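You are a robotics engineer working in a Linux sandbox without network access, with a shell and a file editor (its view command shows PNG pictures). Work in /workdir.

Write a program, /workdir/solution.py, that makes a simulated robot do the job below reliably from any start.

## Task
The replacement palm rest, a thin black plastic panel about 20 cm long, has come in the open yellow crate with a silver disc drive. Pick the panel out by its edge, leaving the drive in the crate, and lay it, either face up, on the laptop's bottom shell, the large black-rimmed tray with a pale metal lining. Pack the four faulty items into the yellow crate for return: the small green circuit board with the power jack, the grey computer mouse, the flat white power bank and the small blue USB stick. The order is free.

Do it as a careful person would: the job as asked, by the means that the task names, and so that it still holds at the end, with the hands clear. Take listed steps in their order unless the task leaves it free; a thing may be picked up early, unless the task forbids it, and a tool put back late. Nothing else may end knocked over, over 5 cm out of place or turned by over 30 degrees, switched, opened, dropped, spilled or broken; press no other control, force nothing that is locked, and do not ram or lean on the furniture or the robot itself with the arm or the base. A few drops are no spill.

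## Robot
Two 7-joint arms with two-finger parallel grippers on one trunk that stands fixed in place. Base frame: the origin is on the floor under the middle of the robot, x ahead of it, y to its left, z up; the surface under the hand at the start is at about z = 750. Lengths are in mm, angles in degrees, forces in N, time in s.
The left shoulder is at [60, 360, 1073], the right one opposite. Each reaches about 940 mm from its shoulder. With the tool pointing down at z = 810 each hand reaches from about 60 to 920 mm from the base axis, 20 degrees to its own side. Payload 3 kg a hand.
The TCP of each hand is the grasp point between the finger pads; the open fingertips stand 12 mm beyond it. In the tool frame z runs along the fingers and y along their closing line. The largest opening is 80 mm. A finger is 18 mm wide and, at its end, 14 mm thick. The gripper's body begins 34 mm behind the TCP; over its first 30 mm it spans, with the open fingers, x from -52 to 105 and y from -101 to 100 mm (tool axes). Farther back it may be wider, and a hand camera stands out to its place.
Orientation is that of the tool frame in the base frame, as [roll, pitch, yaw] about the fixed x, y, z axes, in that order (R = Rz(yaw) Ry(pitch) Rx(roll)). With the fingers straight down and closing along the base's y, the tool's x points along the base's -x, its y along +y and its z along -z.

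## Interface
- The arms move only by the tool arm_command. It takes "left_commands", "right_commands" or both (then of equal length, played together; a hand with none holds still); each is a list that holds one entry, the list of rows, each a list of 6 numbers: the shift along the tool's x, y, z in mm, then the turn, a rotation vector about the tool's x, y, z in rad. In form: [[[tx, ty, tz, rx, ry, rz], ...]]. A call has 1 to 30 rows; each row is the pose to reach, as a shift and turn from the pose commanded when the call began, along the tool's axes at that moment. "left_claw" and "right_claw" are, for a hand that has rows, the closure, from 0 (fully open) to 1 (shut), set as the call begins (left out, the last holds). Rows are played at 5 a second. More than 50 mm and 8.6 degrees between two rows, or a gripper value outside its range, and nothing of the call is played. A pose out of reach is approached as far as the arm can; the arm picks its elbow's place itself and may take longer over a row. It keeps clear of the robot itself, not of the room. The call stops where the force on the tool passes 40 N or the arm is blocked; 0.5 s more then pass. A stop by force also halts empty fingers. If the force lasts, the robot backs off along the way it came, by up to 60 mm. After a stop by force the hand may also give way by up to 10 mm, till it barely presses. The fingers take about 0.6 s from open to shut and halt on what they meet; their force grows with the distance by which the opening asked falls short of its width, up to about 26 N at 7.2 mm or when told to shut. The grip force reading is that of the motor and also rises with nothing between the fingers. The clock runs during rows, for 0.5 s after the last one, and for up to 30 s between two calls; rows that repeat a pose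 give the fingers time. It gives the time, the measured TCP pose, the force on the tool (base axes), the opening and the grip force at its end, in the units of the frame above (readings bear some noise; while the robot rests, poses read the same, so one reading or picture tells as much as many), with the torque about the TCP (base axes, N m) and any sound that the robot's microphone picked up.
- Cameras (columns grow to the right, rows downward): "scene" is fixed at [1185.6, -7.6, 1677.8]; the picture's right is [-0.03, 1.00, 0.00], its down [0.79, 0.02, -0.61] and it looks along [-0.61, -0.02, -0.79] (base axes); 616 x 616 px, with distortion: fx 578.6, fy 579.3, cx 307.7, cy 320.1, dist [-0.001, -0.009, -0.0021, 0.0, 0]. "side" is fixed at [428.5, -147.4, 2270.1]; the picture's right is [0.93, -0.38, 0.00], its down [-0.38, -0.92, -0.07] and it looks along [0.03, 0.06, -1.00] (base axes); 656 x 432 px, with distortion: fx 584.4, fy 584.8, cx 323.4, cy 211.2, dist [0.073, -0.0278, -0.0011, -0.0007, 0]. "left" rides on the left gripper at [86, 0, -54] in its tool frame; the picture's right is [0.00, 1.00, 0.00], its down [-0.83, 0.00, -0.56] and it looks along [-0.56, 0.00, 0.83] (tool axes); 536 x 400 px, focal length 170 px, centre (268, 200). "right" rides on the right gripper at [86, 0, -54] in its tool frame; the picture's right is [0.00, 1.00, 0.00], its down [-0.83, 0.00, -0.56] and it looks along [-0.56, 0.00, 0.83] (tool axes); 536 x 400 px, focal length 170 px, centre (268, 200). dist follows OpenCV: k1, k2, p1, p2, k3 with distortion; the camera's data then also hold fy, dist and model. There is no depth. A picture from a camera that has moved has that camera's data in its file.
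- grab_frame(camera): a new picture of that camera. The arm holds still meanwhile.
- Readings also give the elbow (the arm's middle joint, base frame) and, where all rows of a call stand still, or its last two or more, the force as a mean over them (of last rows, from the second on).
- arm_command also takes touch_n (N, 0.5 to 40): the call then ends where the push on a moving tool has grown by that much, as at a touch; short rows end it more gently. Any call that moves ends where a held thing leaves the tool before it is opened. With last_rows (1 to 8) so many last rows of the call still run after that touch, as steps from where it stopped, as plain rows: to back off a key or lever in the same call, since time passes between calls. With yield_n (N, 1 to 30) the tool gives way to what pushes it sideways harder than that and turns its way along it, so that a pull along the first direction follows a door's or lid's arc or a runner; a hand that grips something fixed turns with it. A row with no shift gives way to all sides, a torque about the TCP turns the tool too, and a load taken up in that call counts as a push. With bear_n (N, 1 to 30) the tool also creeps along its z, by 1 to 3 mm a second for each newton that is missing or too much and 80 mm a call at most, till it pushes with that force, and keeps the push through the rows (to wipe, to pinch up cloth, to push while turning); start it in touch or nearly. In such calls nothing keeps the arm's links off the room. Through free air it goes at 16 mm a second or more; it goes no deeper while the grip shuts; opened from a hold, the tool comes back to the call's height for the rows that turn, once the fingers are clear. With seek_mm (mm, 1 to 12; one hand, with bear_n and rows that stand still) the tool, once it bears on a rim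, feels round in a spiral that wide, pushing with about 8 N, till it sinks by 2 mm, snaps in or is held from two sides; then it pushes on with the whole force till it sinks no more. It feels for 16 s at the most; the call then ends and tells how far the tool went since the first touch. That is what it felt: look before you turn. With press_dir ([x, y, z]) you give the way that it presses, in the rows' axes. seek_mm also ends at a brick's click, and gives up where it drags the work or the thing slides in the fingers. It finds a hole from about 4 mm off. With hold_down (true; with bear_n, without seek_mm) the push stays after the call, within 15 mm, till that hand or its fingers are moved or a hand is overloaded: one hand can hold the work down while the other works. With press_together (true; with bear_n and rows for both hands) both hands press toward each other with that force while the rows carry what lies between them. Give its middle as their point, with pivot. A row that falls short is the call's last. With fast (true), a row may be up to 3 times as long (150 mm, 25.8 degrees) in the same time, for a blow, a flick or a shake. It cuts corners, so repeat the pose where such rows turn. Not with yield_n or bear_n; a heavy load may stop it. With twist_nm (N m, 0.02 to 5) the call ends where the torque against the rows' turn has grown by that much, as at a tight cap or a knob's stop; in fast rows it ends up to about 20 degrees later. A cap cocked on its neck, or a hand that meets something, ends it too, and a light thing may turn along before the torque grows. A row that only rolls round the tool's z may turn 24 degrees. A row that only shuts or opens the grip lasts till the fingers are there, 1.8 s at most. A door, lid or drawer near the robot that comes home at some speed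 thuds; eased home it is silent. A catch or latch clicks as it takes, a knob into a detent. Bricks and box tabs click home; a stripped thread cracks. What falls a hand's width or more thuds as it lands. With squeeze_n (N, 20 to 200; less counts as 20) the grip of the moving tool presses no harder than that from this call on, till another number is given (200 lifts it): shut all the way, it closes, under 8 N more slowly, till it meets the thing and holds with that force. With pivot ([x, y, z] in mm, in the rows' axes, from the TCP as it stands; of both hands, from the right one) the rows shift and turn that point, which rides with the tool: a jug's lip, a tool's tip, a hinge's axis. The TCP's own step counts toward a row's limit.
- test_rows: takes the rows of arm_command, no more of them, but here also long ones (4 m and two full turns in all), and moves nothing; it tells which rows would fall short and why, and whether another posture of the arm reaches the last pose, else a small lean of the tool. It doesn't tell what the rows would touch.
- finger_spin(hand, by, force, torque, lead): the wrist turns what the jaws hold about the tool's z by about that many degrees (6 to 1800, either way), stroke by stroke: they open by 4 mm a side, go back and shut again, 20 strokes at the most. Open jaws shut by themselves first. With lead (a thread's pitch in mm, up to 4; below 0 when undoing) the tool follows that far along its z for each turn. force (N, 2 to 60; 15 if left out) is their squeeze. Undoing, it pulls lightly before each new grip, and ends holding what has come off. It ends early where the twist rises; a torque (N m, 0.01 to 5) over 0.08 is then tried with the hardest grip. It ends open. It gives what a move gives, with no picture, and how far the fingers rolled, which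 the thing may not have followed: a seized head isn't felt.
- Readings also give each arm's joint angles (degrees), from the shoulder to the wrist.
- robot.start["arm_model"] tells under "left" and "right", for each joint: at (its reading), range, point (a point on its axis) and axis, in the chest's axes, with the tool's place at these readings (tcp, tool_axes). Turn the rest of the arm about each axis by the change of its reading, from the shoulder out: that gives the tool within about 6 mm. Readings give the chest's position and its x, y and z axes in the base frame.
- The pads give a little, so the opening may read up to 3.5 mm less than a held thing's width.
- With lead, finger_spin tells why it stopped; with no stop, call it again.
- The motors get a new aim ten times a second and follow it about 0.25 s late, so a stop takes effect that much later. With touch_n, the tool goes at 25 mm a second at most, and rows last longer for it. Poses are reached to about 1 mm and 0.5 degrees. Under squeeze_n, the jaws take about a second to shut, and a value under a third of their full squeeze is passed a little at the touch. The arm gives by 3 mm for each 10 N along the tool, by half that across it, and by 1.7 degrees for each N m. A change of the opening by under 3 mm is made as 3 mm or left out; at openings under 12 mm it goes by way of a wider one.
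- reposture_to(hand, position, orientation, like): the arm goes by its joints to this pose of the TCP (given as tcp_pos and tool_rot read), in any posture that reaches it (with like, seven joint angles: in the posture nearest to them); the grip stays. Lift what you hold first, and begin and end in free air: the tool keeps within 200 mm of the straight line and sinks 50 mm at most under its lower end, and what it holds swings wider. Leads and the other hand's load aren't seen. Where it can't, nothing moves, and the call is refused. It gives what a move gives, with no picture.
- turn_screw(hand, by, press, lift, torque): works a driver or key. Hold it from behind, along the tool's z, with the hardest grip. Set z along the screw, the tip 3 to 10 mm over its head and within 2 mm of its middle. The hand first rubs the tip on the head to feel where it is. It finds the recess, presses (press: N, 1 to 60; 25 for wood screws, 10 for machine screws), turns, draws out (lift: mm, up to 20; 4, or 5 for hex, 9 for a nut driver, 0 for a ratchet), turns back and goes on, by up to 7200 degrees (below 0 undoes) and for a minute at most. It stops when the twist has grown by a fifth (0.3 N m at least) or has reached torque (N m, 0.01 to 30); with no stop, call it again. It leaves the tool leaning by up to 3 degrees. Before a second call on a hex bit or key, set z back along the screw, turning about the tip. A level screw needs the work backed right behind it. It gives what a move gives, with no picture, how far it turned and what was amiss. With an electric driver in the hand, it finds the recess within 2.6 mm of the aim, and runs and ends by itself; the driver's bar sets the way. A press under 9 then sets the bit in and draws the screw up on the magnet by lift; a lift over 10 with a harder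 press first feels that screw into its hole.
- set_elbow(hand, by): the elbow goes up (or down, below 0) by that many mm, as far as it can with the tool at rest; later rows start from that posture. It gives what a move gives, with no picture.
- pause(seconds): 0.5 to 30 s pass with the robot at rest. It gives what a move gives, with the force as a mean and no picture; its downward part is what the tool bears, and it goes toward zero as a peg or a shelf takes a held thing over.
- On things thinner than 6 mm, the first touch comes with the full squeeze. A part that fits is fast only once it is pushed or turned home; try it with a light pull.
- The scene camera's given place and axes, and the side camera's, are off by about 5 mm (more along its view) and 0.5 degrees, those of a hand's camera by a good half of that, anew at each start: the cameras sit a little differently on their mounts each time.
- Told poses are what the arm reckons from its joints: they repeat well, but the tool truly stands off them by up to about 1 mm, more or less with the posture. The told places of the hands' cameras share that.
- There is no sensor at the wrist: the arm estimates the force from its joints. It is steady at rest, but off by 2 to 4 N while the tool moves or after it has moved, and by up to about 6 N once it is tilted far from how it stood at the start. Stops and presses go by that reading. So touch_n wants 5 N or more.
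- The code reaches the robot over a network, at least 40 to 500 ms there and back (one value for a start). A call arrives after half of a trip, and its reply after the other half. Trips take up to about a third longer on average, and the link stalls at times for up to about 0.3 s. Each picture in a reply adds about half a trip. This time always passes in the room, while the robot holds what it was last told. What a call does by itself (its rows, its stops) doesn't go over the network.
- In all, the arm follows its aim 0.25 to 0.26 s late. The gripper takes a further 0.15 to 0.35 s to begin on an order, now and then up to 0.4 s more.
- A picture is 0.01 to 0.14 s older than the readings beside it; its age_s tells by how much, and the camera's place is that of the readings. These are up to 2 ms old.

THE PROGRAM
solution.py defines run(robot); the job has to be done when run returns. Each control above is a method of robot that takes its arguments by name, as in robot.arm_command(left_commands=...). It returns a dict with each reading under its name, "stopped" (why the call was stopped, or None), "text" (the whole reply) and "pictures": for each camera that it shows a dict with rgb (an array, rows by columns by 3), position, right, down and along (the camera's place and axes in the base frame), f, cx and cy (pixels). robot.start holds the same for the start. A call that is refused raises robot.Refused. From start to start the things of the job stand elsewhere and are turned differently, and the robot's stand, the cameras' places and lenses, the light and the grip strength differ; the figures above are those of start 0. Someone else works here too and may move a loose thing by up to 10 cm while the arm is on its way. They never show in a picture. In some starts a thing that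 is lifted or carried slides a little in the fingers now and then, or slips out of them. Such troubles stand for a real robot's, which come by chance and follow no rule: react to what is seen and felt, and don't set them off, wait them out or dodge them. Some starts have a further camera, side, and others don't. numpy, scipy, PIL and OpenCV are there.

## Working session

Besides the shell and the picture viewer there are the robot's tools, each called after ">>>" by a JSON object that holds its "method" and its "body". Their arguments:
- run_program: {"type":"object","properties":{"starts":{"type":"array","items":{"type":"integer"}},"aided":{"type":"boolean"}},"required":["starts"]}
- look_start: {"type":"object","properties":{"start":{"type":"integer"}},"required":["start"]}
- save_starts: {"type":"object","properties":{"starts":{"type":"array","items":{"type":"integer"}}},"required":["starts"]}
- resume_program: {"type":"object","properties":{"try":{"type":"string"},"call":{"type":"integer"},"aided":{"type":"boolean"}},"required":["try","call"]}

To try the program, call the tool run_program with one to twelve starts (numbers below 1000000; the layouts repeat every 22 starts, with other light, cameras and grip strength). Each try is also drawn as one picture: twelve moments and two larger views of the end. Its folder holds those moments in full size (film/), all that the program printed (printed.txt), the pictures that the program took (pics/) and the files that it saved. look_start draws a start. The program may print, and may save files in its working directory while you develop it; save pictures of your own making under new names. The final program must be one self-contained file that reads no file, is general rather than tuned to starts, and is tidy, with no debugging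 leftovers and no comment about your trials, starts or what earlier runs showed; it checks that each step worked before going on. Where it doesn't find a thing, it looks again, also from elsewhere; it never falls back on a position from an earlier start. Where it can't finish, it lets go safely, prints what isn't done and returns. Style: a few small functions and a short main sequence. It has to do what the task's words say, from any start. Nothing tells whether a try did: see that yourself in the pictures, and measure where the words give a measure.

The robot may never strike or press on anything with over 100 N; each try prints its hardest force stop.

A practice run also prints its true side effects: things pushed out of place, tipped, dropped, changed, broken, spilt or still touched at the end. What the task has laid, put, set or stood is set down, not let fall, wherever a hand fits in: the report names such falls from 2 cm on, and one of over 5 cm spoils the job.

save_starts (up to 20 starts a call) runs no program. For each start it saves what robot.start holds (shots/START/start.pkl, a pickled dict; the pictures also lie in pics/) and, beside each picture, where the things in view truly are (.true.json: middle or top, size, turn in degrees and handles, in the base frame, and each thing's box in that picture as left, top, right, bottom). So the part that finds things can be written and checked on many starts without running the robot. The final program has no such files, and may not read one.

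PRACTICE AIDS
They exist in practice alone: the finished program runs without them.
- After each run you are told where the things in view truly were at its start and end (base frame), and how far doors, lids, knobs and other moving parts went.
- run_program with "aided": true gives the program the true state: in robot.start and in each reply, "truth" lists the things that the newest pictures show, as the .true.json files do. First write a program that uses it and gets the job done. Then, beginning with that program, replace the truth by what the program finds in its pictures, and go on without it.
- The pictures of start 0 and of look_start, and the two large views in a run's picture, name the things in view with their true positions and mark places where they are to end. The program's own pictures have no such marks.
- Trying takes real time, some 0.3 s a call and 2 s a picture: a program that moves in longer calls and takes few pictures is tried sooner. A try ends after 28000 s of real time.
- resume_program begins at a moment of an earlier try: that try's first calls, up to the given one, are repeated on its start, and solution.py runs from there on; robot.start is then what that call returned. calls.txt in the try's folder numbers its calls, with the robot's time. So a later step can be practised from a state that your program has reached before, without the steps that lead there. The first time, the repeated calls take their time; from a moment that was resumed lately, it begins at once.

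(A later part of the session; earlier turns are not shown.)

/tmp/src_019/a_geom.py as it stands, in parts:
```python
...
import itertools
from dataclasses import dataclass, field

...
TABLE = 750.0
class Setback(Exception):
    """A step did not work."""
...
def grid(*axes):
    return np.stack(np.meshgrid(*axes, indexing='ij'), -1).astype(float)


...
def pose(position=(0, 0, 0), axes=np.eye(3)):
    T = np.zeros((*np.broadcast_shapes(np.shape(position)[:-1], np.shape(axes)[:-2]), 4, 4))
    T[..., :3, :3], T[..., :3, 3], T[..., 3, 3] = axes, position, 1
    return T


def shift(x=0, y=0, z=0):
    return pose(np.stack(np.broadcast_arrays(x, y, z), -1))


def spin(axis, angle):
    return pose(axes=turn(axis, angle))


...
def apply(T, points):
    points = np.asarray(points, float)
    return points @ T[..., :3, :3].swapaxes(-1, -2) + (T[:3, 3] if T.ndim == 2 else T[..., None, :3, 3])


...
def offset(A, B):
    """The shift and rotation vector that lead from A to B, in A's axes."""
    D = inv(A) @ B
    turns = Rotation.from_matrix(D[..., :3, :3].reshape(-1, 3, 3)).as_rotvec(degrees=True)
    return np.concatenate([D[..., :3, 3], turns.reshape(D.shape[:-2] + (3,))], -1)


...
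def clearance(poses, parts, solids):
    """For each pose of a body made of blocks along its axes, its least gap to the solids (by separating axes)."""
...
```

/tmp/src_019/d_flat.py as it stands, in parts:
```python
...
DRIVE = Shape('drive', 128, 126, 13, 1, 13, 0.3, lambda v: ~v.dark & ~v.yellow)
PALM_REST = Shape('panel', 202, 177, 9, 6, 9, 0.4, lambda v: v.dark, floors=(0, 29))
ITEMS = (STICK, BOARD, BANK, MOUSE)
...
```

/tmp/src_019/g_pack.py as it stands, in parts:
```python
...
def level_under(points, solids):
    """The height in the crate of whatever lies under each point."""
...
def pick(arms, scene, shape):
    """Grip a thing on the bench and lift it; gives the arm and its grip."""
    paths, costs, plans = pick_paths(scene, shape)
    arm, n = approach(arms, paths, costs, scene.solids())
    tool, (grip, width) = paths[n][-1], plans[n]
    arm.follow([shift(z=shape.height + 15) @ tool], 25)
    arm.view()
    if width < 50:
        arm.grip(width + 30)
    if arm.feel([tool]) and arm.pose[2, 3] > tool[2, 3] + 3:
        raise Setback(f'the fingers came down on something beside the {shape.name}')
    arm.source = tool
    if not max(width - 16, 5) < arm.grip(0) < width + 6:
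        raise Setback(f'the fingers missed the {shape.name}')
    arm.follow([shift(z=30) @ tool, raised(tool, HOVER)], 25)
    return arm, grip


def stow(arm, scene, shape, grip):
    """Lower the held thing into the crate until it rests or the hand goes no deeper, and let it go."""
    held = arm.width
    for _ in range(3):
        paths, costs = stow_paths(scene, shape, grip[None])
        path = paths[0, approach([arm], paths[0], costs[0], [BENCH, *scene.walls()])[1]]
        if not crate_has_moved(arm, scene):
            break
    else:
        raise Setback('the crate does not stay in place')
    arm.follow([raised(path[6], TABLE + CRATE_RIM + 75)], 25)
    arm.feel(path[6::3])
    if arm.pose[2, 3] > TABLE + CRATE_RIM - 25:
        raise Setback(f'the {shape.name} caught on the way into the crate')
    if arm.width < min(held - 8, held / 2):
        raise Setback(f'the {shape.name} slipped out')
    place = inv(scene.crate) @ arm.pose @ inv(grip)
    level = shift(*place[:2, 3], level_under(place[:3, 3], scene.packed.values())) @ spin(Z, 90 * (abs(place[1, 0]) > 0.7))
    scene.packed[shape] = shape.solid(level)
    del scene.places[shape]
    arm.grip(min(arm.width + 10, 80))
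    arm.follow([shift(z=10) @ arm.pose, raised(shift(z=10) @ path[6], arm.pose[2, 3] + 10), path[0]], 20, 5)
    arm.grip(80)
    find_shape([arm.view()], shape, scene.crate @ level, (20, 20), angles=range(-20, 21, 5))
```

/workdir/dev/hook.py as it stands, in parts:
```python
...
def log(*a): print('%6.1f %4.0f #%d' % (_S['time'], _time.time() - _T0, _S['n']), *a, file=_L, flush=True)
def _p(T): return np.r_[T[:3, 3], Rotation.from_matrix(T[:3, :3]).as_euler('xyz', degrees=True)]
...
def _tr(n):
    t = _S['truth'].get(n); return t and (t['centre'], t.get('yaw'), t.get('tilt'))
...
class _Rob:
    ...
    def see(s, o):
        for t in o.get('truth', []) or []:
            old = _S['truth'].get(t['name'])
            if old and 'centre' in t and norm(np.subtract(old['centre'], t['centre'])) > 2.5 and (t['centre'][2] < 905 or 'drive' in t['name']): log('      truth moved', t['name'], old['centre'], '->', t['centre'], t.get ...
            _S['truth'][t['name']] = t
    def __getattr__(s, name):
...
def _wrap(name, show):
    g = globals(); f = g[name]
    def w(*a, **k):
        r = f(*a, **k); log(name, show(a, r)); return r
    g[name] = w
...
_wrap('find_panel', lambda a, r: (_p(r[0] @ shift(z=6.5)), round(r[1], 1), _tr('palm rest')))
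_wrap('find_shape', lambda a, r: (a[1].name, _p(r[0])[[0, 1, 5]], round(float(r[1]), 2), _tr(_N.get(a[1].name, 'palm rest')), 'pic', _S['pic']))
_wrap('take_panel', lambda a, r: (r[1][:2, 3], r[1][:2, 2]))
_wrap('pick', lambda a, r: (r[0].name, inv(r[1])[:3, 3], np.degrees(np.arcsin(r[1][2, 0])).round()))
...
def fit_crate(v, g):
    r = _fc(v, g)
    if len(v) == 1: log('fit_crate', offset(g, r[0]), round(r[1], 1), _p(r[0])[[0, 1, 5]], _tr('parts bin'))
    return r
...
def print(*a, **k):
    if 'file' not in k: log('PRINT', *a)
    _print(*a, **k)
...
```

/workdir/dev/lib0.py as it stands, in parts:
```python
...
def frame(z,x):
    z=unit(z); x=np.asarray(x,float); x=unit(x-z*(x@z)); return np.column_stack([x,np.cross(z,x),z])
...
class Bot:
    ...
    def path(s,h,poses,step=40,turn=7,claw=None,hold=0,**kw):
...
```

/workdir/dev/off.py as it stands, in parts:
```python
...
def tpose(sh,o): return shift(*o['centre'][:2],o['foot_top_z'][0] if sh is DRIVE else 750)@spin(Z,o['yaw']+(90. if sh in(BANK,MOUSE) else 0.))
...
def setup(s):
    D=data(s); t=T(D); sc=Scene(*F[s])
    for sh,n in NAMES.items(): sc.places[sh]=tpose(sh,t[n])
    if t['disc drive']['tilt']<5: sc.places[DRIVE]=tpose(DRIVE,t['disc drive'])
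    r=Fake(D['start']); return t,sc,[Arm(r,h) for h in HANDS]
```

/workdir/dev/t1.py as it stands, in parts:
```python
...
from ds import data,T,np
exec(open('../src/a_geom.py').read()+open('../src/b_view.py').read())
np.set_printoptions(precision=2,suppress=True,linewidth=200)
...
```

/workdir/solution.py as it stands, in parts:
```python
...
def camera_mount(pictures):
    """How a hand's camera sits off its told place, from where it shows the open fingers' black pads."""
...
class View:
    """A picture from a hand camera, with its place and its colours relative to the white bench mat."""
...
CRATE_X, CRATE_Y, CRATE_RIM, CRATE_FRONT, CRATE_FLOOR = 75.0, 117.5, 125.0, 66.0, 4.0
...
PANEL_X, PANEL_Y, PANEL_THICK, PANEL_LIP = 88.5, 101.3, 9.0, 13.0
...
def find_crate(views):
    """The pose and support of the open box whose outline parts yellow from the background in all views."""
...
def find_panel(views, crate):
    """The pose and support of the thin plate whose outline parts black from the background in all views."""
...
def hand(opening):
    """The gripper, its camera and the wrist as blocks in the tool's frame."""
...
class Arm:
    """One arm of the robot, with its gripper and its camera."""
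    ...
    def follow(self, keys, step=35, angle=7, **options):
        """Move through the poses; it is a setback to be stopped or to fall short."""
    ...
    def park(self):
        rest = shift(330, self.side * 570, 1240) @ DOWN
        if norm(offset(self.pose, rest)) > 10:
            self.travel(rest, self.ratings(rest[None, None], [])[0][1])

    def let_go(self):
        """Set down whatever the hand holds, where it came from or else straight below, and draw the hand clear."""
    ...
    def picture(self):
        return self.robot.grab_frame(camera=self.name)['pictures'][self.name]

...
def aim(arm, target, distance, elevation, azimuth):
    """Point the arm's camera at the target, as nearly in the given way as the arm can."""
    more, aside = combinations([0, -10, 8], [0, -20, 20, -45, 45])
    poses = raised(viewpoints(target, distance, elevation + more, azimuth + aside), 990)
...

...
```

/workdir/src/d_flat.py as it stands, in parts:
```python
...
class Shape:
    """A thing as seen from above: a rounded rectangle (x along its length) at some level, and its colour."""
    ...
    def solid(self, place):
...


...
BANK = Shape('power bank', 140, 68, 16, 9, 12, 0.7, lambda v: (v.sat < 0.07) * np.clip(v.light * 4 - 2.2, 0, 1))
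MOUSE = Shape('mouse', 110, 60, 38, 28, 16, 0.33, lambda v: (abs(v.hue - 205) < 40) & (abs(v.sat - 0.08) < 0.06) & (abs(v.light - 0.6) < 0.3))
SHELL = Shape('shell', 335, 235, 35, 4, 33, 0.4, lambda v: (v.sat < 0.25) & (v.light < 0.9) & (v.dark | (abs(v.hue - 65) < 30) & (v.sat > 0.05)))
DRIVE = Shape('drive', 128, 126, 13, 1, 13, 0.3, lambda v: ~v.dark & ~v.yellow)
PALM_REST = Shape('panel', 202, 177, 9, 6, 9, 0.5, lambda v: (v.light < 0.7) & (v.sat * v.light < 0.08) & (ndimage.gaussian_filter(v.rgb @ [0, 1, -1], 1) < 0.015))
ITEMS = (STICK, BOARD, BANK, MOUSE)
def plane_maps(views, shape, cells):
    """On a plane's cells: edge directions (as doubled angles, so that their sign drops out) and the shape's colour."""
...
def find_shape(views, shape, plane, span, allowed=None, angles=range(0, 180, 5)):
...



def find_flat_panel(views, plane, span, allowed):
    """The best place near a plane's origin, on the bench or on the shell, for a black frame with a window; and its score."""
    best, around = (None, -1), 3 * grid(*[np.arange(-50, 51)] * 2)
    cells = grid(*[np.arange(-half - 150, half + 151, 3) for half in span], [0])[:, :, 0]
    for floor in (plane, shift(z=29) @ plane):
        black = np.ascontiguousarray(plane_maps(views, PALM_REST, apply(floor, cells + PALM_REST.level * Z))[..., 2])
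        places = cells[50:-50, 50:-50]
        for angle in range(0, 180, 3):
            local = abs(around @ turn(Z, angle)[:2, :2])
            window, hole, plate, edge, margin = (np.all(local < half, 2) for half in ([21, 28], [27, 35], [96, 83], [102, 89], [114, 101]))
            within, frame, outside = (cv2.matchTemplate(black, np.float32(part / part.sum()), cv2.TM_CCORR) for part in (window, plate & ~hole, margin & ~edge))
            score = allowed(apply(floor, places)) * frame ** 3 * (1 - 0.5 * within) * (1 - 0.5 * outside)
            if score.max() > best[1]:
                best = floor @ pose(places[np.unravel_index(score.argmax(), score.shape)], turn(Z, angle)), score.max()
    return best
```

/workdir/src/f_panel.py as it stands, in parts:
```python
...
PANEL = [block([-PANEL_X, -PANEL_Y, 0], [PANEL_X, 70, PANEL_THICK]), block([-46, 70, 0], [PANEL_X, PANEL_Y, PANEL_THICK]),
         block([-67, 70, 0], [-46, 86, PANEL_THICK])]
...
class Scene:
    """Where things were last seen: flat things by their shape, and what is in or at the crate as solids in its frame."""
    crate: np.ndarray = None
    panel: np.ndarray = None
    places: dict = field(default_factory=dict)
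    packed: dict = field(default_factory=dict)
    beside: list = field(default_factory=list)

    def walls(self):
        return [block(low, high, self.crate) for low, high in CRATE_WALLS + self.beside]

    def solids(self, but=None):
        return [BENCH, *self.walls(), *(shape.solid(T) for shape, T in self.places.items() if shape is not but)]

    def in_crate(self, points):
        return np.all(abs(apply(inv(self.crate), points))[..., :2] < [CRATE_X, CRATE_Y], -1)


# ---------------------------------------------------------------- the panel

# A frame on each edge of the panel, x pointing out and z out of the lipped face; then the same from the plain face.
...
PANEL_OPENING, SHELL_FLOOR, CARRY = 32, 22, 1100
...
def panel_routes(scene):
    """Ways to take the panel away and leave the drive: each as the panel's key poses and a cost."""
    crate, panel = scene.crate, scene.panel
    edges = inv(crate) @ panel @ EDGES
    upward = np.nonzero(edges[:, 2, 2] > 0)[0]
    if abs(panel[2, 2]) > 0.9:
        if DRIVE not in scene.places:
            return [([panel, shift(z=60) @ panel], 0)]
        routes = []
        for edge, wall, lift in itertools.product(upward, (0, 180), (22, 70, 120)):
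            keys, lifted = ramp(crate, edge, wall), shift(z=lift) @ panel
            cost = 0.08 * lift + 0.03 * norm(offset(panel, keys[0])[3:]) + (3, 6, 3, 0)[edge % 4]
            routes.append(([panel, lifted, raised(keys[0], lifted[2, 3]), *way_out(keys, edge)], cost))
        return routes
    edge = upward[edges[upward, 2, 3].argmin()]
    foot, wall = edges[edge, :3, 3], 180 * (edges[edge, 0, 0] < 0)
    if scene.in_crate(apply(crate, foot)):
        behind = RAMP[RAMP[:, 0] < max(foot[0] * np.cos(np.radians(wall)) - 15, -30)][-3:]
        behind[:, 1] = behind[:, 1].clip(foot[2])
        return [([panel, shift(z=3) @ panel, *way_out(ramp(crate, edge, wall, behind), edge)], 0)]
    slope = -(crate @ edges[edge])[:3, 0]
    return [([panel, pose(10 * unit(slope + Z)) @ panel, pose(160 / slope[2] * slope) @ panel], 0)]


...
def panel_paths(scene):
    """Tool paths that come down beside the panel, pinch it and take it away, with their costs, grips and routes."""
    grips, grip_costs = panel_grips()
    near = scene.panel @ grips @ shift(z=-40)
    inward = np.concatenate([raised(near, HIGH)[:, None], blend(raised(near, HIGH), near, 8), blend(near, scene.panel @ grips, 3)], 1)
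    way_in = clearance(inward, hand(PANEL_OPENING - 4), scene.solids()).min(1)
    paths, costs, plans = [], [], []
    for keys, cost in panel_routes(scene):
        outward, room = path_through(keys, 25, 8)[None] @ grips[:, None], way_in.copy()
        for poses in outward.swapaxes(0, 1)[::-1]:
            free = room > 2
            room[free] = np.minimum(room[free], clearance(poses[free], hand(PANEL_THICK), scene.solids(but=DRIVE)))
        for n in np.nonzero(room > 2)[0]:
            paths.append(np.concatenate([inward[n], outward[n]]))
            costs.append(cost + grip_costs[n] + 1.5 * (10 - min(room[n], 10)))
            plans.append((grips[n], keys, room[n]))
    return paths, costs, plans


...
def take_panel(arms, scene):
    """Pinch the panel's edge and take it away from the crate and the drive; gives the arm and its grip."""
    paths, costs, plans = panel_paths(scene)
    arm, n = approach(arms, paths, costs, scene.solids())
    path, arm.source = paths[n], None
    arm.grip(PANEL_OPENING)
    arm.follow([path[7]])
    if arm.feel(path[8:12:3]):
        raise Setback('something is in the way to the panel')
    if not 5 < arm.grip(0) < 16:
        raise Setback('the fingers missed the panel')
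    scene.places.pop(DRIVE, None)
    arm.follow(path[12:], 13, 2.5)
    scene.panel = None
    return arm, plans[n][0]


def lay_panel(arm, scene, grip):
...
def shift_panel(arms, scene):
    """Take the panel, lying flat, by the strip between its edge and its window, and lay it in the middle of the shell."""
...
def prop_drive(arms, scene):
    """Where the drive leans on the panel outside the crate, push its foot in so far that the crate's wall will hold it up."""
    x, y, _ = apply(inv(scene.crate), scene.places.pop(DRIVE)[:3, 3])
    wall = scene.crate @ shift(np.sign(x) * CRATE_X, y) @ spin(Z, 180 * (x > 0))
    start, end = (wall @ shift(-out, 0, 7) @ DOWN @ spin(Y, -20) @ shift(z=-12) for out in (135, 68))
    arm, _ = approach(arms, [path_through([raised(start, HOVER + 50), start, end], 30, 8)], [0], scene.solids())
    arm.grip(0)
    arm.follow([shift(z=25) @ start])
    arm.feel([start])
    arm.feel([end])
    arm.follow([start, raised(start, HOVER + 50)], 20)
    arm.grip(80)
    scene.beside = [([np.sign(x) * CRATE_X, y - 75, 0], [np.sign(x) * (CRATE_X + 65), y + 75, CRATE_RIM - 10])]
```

```bash
cd /workdir; for d in 006_start1 009_start1 012_start10 014_start16; do echo "== $d"; wc -l runs/$d/solution.py; sed -n '/^def run/,$p' runs/$d/solution.py | head -60 | cut -c1-170; cut -c1-200 runs/$d/printed.txt | tail -6; done
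```

```text
== 006_start1
65 runs/006_start1/solution.py
def run(robot):
    b=Bot(robot); T=b.truth()
    b.move('left',[450,420,1150],down(0))
    c=np.array(T['parts bin']['centre']); y=T['parts bin']['yaw']
    b.look('right',c+[0,0,30],220,88,0); b.shot('right')
    b.look('right',c,260,50,0); b.shot('right')
    b.look('right',c,260,50,90); b.shot('right')
    b.move('right',[450,-350,1150],down(0))
    c=np.array(T['palm rest']['centre'])
    b.look('left',c,230,60,-80); b.shot('left')
    b.look('left',c+[0,0,0],280,45,-80); b.shot('left')
    b.move('left',[450,420,1150],down(0))
    c=np.array(T['power jack board']['centre'])
    b.look('left',c,150,70,0); b.shot('left')
 right 11.3 [399.2, -176.9, 967.4] [179.9, 5.9, -90.0] F [-0.5, -0.5, 0.1] T [-0.08, -0.07, 0.2] w 80.0 0.1 None []
 right 15.7 [450.4, -349.6, 1150.6] [-179.9, 0.2, -179.9] F [-1.7, -0.1, 1.8] T [0.0, -0.07, 0.14] w 80.0 0.0 None []
 left 19.1 [354.3, 42.8, 974.7] [-179.9, -4.1, 99.5] F [2.1, 2.5, 1.4] T [-0.29, 0.1, -0.02] w 80.0 0.1 None []
 left 21.4 [342.7, 111.9, 997.7] [180.0, 11.3, 100.4] F [3.8, -0.9, -0.3] T [0.23, 0.3, -0.09] w 80.0 0.1 None []
 left 25.6 [450.4, 419.9, 1150.8] [179.7, 0.0, -179.8] F [1.7, -1.4, -2.9] T [0.07, 0.06, -0.09] w 80.0 0.1 None []
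 left 28.5 [368.8, 307.2, 825.7] [-179.8, -13.8, 179.9] F [2.5, 0.2, 1.3] T [0.06, 0.1, -0.02] w 80.0 0.0 None []
== 009_start1
121 runs/009_start1/solution.py
def run(robot):
    b=Bot(robot); T=b.truth()
    import builtins
    b.say=lambda h,tag='': (print('   STOP',b.last['stopped'][:60],b.last[h+'_tcp_pos'],b.last[h+'_contact_force']) if b.last['stopped'] else None)
    def tr(tag,c='scene',names=('palm rest','disc drive','parts bin')):
        b.shot(c); t=b.truth(b.seen)
        print(tag,[(t[n]['centre'],t[n]['yaw'],t[n]['tilt']) for n in names if n in t], b.last['left_contact_force'])
    b.move('right',[450,-400,1150],down(0))
    if T['palm rest']['tilt']>10:
        c=np.array(T['disc drive']['centre'])
        b.move('left',[c[0]-20,c[1]+20,1000],down(0),claw=1); b.move('left',[c[0]-20,c[1]+20,780],down(0))
        b.move('left',[c[0]-20,c[1]+20,760],down(0),touch_n=8,step=5); p,_=b.pose('left')
        b.move('left',p+[90,10,0],down(0),step=8,bear_n=8); b.move('left',p+[90,10,200]); tr('dragged')
        return
    R=frame_y([0,-1,0],-Z)
    if R[0,0]>0: R=frame_y([0,-1,0],Z)
    b.repost('left',[460,230,1000],R,like=[5,26,-2,141,93,90,-77])
    b.move('left',[460,230,880],R)
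    b.move('left',[460,124,880],R,step=15,claw=0.6)
    b.grip('left',1)
    b.move('left',[460,124,910],R,step=5)
    k=np.array([518,-41,0.]); s=hdir(-4); a=np.cross(Z,s); R1=rot(Z,86)@R
    def P(sE,zE,th):
        Q=rot(a,th)
        return k+s*sE+Z*zE+Q@(-s*176+Z*4.5),Q@R1
    b.path('left',[P(66,900,0)],step=15,turn=3); tr('over')
    b.path('left',[P(64,870,8),P(64,848,14)],step=5,turn=1.5); tr(14)
    b.path('left',[P(64,835,19)],step=2,turn=.4); tr(19)
    b.path('left',[P(63,810,30),P(62,785,42),P(61,758,54)],step=5,turn=1.5); tr(54)
    b.path('left',[P(0,758,68)],step=5,turn=1.5); tr(68)
    b.path('left',[P(-40,758,80)],step=5,turn=1.5); tr(80)
    b.path('left',[P(-67,758,90)],step=3,turn=1.5); tr(90)
    b.path('left',[P(-67,900,90)],step=15); tr('out')
    print(b.last['left_joint angles'])
    k=np.array([831-102,83,0.]); s=hdir(0); a=np.cross(Z,s); R1=rot(Z,90)@R
    b.path('left',[P(190,900,45),P(190,810,12)]); tr('shell')
    b.path('left',[P(190,770,12)],step=5,touch_n=5); tr('down')
    b.grip('left',.8); p,R=b.pose('left'); b.move('left',p-R[:,2]*60,step=8); tr('released'); b.move('left',p-R[:,2]*60+[0,100,200]); b.move('left',[450,400,1100],down(0)
    h='right'; R=down(-4); p=np.array([518,-41-8,0])+R[:,0]*27
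    b.move(h,p+Z*1000,R,claw=1); b.move(h,p+Z*860,R); b.move(h,p+Z*760,R,step=8,touch_n=5); tr('probe'); print(b.pose(h)[0]); b.shot('side'); b.move(h,p+Z*1000,R)
   STOP stopped in row 3 (left hand): the force on the tool changed  [307.4, 176.8, 775.0] [1.8, 0.0, -0.6]
dragged [([361.0, 10.0, 836.0], -170.0, 48), ([415.0, 167.0, 756.0], -163.0, 0), ([400.0, -101.0, 812.0], -71.0, 0)] [1.4, 0.2, 1.1]
== 012_start10
132 runs/012_start10/solution.py
def run(robot):
    b=Bot(robot); T=b.truth()
    b.say=lambda h,tag='': (print('   STOP',b.last['stopped'][:60],b.last[h+'_tcp_pos'],b.last[h+'_contact_force']) if b.last['stopped'] else None)
    def tr(tag,c='scene',names=('palm rest','disc drive','parts bin')):
        b.shot(c); t=b.truth(b.seen)
        print(tag,*[(*map(int,t[n]['centre']),int(t[n]['yaw']),t[n]['tilt']) for n in names if n in t])
    def best(h,p,R):
        q=max(Kin(robot.start,h).sols(np.array(p,float),R,20),key=lambda s:min(s[1],25)-abs(s[0][1])*10)[0]; b.repost(h,p,R,like=np.degrees(q))
    if T['palm rest']['tilt']>10:
        h='right'; b.move('left',[450,450,1150],down(0))
        n=hdir(18); a=np.cross(Z,n); e=np.array([398,-80,750])-n*64+a*25; far=e+n*128
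        z=rot(a,40)@n; up=rot(a,40)@Z; R=frame_y(z,up)
        if R[1,0]>0: R=frame_y(z,-up)
        b.move(h,[350,-200,1050],down(0)); best(h,e+up*25-n*40+Z*150,R)
        P=lambda f: far+rot(a,f)@(e-far)+up*25+z*12
        b.move(h,P(0)-Z*4-n*40,R,claw=1-50/80,step=20); b.move(h,P(0)-Z*4,R,step=5); tr('under',h)
        b.path(h,[(P(f),R) for f in range(0,41,4)],step=5); tr('lifted',h)
        b.move(h,P(40)-up*18,R,claw=1,step=6,hold=5); tr('pinched',h); print(b.last['right_gripper_width'])
        p,_=b.pose(h); b.move(h,p+Z*250-n*30,R)
        s=hdir(2); Q=frame_y(-Z,s*np.sign(R[:,1]@n)); k=np.array([548,52,0])
        b.move(h,k+Z*1100,Q); b.move(h,k+Z*880,Q); b.move(h,k+Z*800,Q,step=8,touch_n=5); print(b.pose(h)[0])
        p,_=b.pose(h); foot=k+Z*754; W=rot(np.cross(Z,s),20); b.move(h,foot+W@(p-foot),W@Q,step=5)
        b.grip(h,.6); tr('in'); b.move(h,foot+W@(p-foot+Z*100),W@Q,step=10); tr('out')
        return
    b.move('right',[450,-450,1150],down(0))
    R=frame_y([0,-1,0],-Z)
    if R[0,0]>0: R=frame_y([0,-1,0],Z)
    b.move('left',[400,200,1100],down(0)); best('left',[360,80,1000],R)
    b.move('left',[360,80,880],R)
    b.move('left',[360,-26,880],R,step=15,claw=0.6)
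    b.grip('left',1)
    b.move('left',[360,-26,910],R,step=5)
    k=np.array([412,-129,0.]); s=hdir(-88); a=np.cross(Z,s); R1=rot(Z,2)@R
    def P(sE,zE,th):
        Q=rot(a,th)
        return k+s*sE+Z*zE+Q@(-s*176+Z*4.5),Q@R1
    b.path('left',[P(66,900,0)],step=15,turn=3); tr('over')
    b.path('left',[P(64,870,8),P(64,848,14)],step=5,turn=1.5); tr(14)
    b.path('left',[P(64,835,19)],step=2,turn=.4); tr(19)
    b.path('left',[P(63,810,30),P(62,785,42),P(61,758,54)],step=5,turn=1.5); tr(54)
    b.path('left',[P(0,758,68)],step=5,turn=1.5); tr(68)
    b.path('left',[P(-40,758,80)],step=5,turn=1.5); tr(80)
    b.path('left',[P(-67,758,90)],step=3,turn=1.5); tr(90)
    b.path('left',[P(-67,900,90)],step=15); tr('out')
    print(b.last['left_joint angles'])
    k=np.array([731,-67+102,0.]); s=hdir(-90); a=np.cross(Z,s); R1=R
    b.path('left',[P(120,900,45),P(120,810,12)]); tr('shell')
    b.path('left',[P(120,770,12)],step=5,touch_n=5); tr('down')
    b.grip('left',.8); p,R=b.pose('left'); b.move('left',p-R[:,2]*60,step=8); tr('released'); b.move('left',p-R[:,2]*60+[0,100,200]); b.move('left',[450,400,1100],down(0)
    h='right'; R=down(-88); p=np.array([412-8,-129,0])+R[:,0]*27
    b.move(h,p+Z*1000,R,claw=1); b.move(h,p+Z*860,R); b.move(h,p+Z*760,R,step=8,touch_n=5); tr('probe'); print(b.pose(h)[0]); b.shot('side'); b.move(h,p+Z*1000,R)
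pinched (467, -42, 839, 18, 92) (417, -73, 796, -162, 39) (549, 53, 812, -178, 0)
12.6
   STOP stopped in row 3 (right hand): the force on the tool changed [547.8, 52.1, 872.6] [1.2, 0.2, -0.8]
[547.8  52.1 872.6]
in (470, -41, 839, -159, 90) (574, 29, 819, 2, 114) (554, 54, 817, -178, 4)
out (470, -41, 839, -159, 90) (559, 29, 760, 1, 180) (560, 55, 812, -179, 0)
== 014_start16
105 runs/014_start16/solution.py
def run(robot):
    b=Bot(robot); T=b.truth()
    b.say=lambda h,tag='': (print('   STOP',b.last['stopped'][:60],b.last[h+'_tcp_pos'],b.last[h+'_contact_force']) if b.last['stopped'] else None)
    def tr(tag,c='side',names=('palm rest','disc drive','parts bin')):
        b.shot(c); t=b.truth(b.seen)
        print(tag,*[(*map(int,t[n]['centre']),int(t[n]['yaw']),t[n]['tilt']) for n in names if n in t],[t[n]['now'] for n in ('disc drive tray','disc drive eject button')
    def best(h,p,R):
        q=max(Kin(robot.start,h).sols(np.array(p,float),R,20),key=lambda s:min(s[1],25)-abs(s[0][1])*10)[0]; b.repost(h,p,R,like=np.degrees(q))
    P=T['palm rest']; c=np.array(P['centre']); th=P['tilt']; inside=P['foot_top_z'][0]>752
    s=hdir(P['yaw']+(90 if inside else 0)); L=102 if inside else 89
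    a=np.cross(Z,s); z=rot(a,th)@s; n=rot(a,th)@Z; h='left'
    b.move('right',[450,-450,1150],down(0))
    R=frame_y(z,n)
    if R[:,0]@[-1,.3,0]<0: R=frame_y(z,-n)
    p=c-z*(L-18)-n*2
    b.move('left',[400,200,1100],down(0)); best(h,p-z*120,R)
    b.move(h,p-z*50,R,claw=.6); b.move(h,p,R,step=8); tr('at',h); b.grip(h,1); tr('grip',h)
    if inside:
        k=np.array(T['parts bin']['centre'])*[1,1,0]; E=c+z*L-n*6.5; k=k+a*((E-k)@a)
        def Q(sE,zE,t): W=rot(a,t-th); return k+s*sE+Z*zE+W@(p-E),W@R
        for w in [((E-k)@s,758,th+4),(38,758,58),(0,758,68),(-40,758,80),(-42,900,82)]: b.path(h,[Q(*w)],step=5,turn=1.5); tr(w)
    else:
        for d in (40,80,110,130,160): b.move(h,p-z*d,R,step=4); tr(d,h)
    b.last=robot.pause(seconds=20); tr('end',h)
40 (411, -40, 867, -167, 63) (358, -56, 804, -167, 52) (490, 7, 812, 13, 0) [0.0]
80 (430, -36, 903, -166, 63) (358, -56, 804, -167, 51) (490, 7, 812, 13, 0) [0.0]
110 (443, -34, 929, -166, 63) (362, -54, 756, -167, 0) (493, 8, 812, 14, 0) [0.0]
130 (452, -31, 947, -166, 63) (362, -54, 756, -167, 0) (493, 8, 812, 14, 0) [0.0]
160 (465, -28, 974, -167, 63) (362, -54, 756, -167, 0) (493, 8, 812, 14, 0) [0.0]
end (465, -28, 974, -167, 63) (362, -54, 756, -167, 0) (493, 8, 812, 14, 0) [0.0]
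```

```bash
cd /workdir; python3 - <<'E'
def sub(f,a,b):
    s=open(f).read(); assert s.count(a)==1,(f,a,s.count(a)); open(f,'w').write(s.replace(a,b))
f='src/d_flat.py'
sub(f,"def find_flat_panel(views, plane, span, allowed):","def find_flat_panel(views, shape, plane, span, allowed):")
sub(f,"plane_maps(views, PALM_REST, apply(floor, cells + PALM_REST.level * Z))","plane_maps(views, shape, apply(floor, cells + shape.level * Z))")
sub(f,"PALM_REST = Shape('panel', 202, 177, 9, 6, 9, 0.5,","PALM_REST = Shape('panel', 202, 177, 9, 6, 9, 0.4,")
f='src/f_panel.py'
sub(f,'''        return np.all(abs(apply(inv(self.crate), points))[..., :2] < [CRATE_X, CRATE_Y], -1)
''','''        return np.all(abs(apply(inv(self.crate), points))[..., :2] < [CRATE_X, CRATE_Y], -1)

    def outside(self, points):
        return ~self.in_crate(points)
''')
sub(f,"    scene.places.pop(DRIVE, None)\n    arm.follow(path[12:], 13, 2.5)\n    scene.panel = None\n","    scene.panel = scene.drive = None\n    arm.follow(path[12:], 13, 2.5)\n")
sub(f,'''    panel: np.ndarray = None
''','''    panel: np.ndarray = None
    drive: np.ndarray = None
''')
sub(f,'''"""Where things were last seen: flat things by their shape, and what is in or at the crate as solids in its frame."""''',
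 '''"""Where things were last seen: the crate, the panel at it and the drive on that; flat things by their shape;
    and what is in or beside the crate, as solids in its frame."""''')
sub(f,"        if DRIVE not in scene.places:\n","        if scene.drive is None:\n")
sub(f,"    way_in = clearance(inward, hand(PANEL_OPENING - 4), scene.solids()).min(1)\n",
"    load = [] if scene.drive is None else [DRIVE.solid(scene.drive)]\n    way_in = clearance(inward, hand(PANEL_OPENING - 4), scene.solids() + load).min(1)\n")
sub(f,"scene.solids(but=DRIVE)","scene.solids()")
sub(f,"scene.places.pop(DRIVE)[:3, 3])","scene.drive[:3, 3])")
f='src/g_pack.py'
sub(f,"    arm.view()\n",'''    place, score = find_shape([arm.view()], shape, scene.places[shape], (12, 12), angles=(-5, 0, 5))
    if arm.doubt < 2 and (score < 0.4 * shape.sure or np.any(abs(offset(place, scene.places[shape])) > [14, 7, 1, 1, 1, 8])):
        raise Setback(f'the {shape.name} has moved')
''')
sub(f,'''    place = inv(scene.crate) @ arm.pose @ inv(grip)
    level = shift(*place[:2, 3], level_under(place[:3, 3], scene.packed.values())) @ spin(Z, 90 * (abs(place[1, 0]) > 0.7))
    scene.packed[shape] = shape.solid(level)
    del scene.places[shape]
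''','''    del scene.places[shape]
''')
sub(f,'''    find_shape([arm.view()], shape, scene.crate @ level, (20, 20), angles=range(-20, 21, 5))
''','')
sub('src/a_geom.py',"import dataclass, field","import dataclass, field, replace")
E
cat > src/h_main.py <<'E'

# ---------------------------------------------------------------- looking for things

def survey(arms, scene):
    """Look the bench over, calibrating the hand cameras on the way, and note where things seem to be."""
    views = []
    for arm in arms:
        pictures = [arm.robot.start['pictures'][arm.name]]
        for x, y, distance, elevation, azimuth in ((450, 330, 450, 84, 0), (720, 120, 400, 62, -15), (450, 40, 420, 76, -30)):
            aim(arm, [x, arm.side * y, TABLE], distance, elevation, arm.side * azimuth)
            pictures.append(arm.picture())
        arm.mount = camera_mount(pictures)
        views += [View(picture, arm.mount) for picture in pictures[1:]]
    scene.crate, support = find_crate(views)
    if support < 4:
        raise Setback('the crate is not to be seen')
    for shape in (SHELL, *ITEMS):
        plane, span = (shift(780, 0, TABLE), (220, 250)) if shape is SHELL else (shift(480, 0, TABLE), (300, 680))
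        place, score = find_shape(views, shape, plane, span, scene.outside)
        if score > 0.8 * shape.sure:
            scene.places[shape] = place
    place, score = find_shape(views, DRIVE, scene.crate, (260, 300), lambda points: scene.outside(points) & (points[..., 0] < 560))
    if score > 1.7 * DRIVE.sure:
        scene.places[DRIVE] = place


def look(arm, target, distance, elevation, azimuth):
    """A list with the view of the target from about there, or an empty one if the arm can't get there."""
    try:
        aim(arm, target, distance, elevation, azimuth)
        return [arm.view()]
    except Setback:
        if arm.state['stopped']:
            raise
        return []


def locate_crate(arms, scene):
    """Find the crate from several sides, and from others if need be; gives the views."""
    for aside in (0, 25, -25):
        views = [view for arm in arms for distance, elevation, azimuth in ((320, 66, 10), (320, 80, -50), (340, 56, -95))
                 for view in look(arm, apply(scene.crate, 100 * Z), distance, elevation, arm.side * azimuth + aside)]
        crate, support = find_crate(views) if len(views) > 1 else (None, 0)
        if support > 8:
            scene.crate = crate
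            return views
    raise Setback('the crate is not to be seen')


def crate_has_moved(arm, scene):
    crate, support = fit_crate([arm.view()], scene.crate)
    moved = support < 8 or np.any(abs(offset(crate, scene.crate)) > [4, 6, 1, 1, 1, 2.5])
    if moved:
        locate_crate([arm], scene)
    return moved


def upper_face(panel):
    return panel @ (shift(z=PANEL_THICK) if panel[2, 2] > 0 else spin(X, 180))


def locate_panel(arms, scene):
    """Find the panel on, in or at the crate, and the drive on it; tells whether the panel is there."""
    views = locate_crate(arms[::-1], scene)
    panel, support = find_panel(views, scene.crate)
    if abs(panel[2, 2]) < 0.99:
        face = upper_face(panel)
        for arm in arms:
            views += look(arm, face[:3, 3], 280, 58, np.degrees(np.arctan2(-face[1, 2], -face[0, 2])) - 20 * arm.side)
        panel, support = find_panel(views, scene.crate)
    if support < 22 or clearance(panel[None], PANEL, scene.walls())[0] > 12:
        return False
    place, score = find_shape(views, DRIVE, upper_face(panel), (50, 50), angles=range(0, 90, 3))
    scene.panel, scene.drive = panel, place if score > DRIVE.sure else None
    return True


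def search(arms, scene, shape, spot):
    """Look at one spot of the bench for a flat thing; gives its likeliest place there and the score."""
    views = look(arms[int(spot[1] < scene.crate[1, 3])], [*spot, TABLE], 250 + shape.length / 2, 76, 0)
    find = find_flat_panel if shape is PALM_REST else find_shape
    return find(views, shape, shift(*spot, TABLE), (200, 200), scene.outside) if views else (None, 0)


def locate(arms, scene, shape, expected, looks=9):
    """Look for a flat thing where it is expected, and then at ever farther spots; tells whether it was found."""
    spots = grid([420, 680], [-450, -150, 150, 450]).reshape(-1, 2)
    scene.places.pop(shape, None)
    for spot in [expected[:2, 3], *spots[np.argsort(norm(spots - expected[:2, 3], axis=1))]][:looks]:
        place, score = search(arms, scene, shape, spot)
        if score > 0.7 * shape.sure and norm(place[:2, 3] - spot) > 100:
            place, score = search(arms, scene, shape, place[:2, 3])
        if score > shape.sure:
            scene.places[shape] = place
            return True
    return False


def see_packed(arms, scene, shape):
    """Look into the crate for a thing and note where it lies; tells whether it is there."""
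    arm = min(arms, key=lambda arm: arm.pose[2, 3])
    views = look(arm, apply(scene.crate, [0, -25, 20]), 290, 82, np.degrees(np.arctan2(-arm.pose[1, 0], -arm.pose[0, 0])))
    tinted = replace(shape, colour=lambda view: view.sat < 0.2) if shape in (BANK, MOUSE) else shape
    finds = [find_shape(views, tinted, scene.crate @ shift(z=level), (50, 100)) for level in (4, 20, 40) if views]
    place, score = max(finds, key=lambda find: find[1], default=(None, 0))
    if score < 0.6 * shape.sure:
        return False
    place = inv(scene.crate) @ place
    place[2, 3] = level_under(place[:3, 3], scene.packed.values())
    scene.packed[shape] = shape.solid(place)
    return True


# ---------------------------------------------------------------- the job

def panel_is_laid(scene):
    return PALM_REST in scene.places and np.all(abs(offset(scene.places[SHELL], scene.places[PALM_REST])[:2]) < [62, 35])


def fetch_panel(arms, scene):
    """Take the panel from the crate to the shell, after making the drive safe if it leans on the panel outside."""
    if scene.drive is not None and abs(scene.panel[2, 2]) < 0.9 and scene.outside(scene.panel[:3, 3]) and not scene.beside:
        prop_drive(arms, scene)
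        if not locate_panel(arms, scene):
            raise Setback('the panel is not to be seen')
    arm, grip = take_panel(arms, scene)
    lay_panel(arm, scene, grip)


def move_panel(arms, scene):
    """Get the panel onto the shell, from wherever it is by now."""
    if SHELL not in scene.places and not locate(arms, scene, SHELL, shift(300) @ scene.crate):
        raise Setback('the shell is not to be seen')
    shell = scene.places[SHELL]
    if not (arms[0].doubt and scene.panel is None and locate(arms, scene, PALM_REST, shell, 2)):
        if locate_panel(arms, scene):
            fetch_panel(arms, scene)
        locate(arms, scene, PALM_REST, shell)
    if PALM_REST in scene.places and not panel_is_laid(scene):
        shift_panel(arms, scene)
        locate(arms, scene, PALM_REST, shell, 2)
    if not panel_is_laid(scene):
        raise Setback('the panel is not seen on the shell')


def check_drive(arms, scene):
    locate_crate([arms[int(scene.crate[1, 3] < 0)]], scene)
    if not see_packed(arms, scene, DRIVE):
        print('The drive is not seen lying in the crate; it is left where it is.')


def pack(arms, scene, shape):
    """Get a thing into the crate; it may be there already, if it has slipped out over it."""
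    if locate(arms, scene, shape, scene.places.get(shape, scene.crate)):
        arm, grip = pick(arms, scene, shape)
        stow(arm, scene, shape, grip)
    if not see_packed(arms, scene, shape):
        raise Setback(f'the {shape.name} is not seen in the crate')


def attempt(job, arms, *details):
    """Try a job a few times, with ever more variety in the choice of ways; tells whether it was done."""
    for doubt in (0, 1, 8, 16, 24):
        for arm in arms:
            arm.doubt = doubt
        try:
            job(arms, *details)
            return True
        except Setback as setback:
            print(f'Setback: {setback}')
        for arm in arms:
            with contextlib.suppress(Setback):
                arm.let_go()
    return False


def run(robot):
    arms, scene = [Arm(robot, 'left'), Arm(robot, 'right')], Scene()
    arms[0].other, arms[1].other = arms[::-1]
    if not attempt(survey, arms, scene):
        print('Not done: anything, as the crate was not found.')
        return
    if not attempt(move_panel, arms, scene):
        print('Not done: laying the panel on the shell.')
    attempt(check_drive, arms, scene)
    for shape in ITEMS:
        if not attempt(pack, arms, scene, shape):
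            print(f'Not done: packing the {shape.name}.')
    for arm in arms:
        with contextlib.suppress(Setback):
            arm.park()
E
python3 - <<'E'
f='/workdir/dev/hook.py'; s=open(f).read()
s=s.replace("_wrap('take_panel'","_wrap('find_flat_panel', lambda a, r: (_p(r[0])[[0, 1, 2, 5]], round(float(r[1]), 2), _tr('palm rest'), 'pic', _S['pic']))\n_wrap('see_packed', lambda a, r: (a[2].name, r))\n_wrap('take_panel'")
s=s.replace("(a[1].name, _p(r[0])[[0, 1, 5]],","(a[1].name, _p(r[0])[[0, 1, 2, 5]],")
s=s.replace("            _S['truth'][t['name']] = t","            if old and 'drive' in t['name'] and abs(old.get('now', 0) - t.get('now', 0)) > 0.3: log('      TRAY', t['name'], t['now'])\n            _S['truth'][t['name']] = t")
open(f,'w').write(s)
f='/workdir/dev/off.py'; s=open(f).read()
s=s.replace("    if t['disc drive']['tilt']<5: sc.places[DRIVE]=tpose(DRIVE,t['disc drive'])","    if t['disc drive']['tilt']<5:\n        if t['disc drive']['centre'][2]>800: sc.drive=tpose(DRIVE,t['disc drive'])\n        else: sc.places[DRIVE]=tpose(DRIVE,t['disc drive'])")
open(f,'w').write(s)
E
./mk src/*.py dev/hook.py; python3 -c "import ast;ast.parse(open('solution.py').read())"; cd dev; python3 t12.py 45 50
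```

```text
 1 n142 best 0.0 ways  16 t 0.3 0.2 | 8.7/2.9 right edge 1 lift 9 room 11 grip [ -0. -90.] [-0.3  0.9] cam 1 plug 50 q None
 6 n1077 best 9.9 ways   9 t 2.2 0.2 | 17.4/11.3 right edge 1 lift 22 room 11 grip [ 30. -90.] [-0.2  1. ] cam 1 plug 50 q None
```

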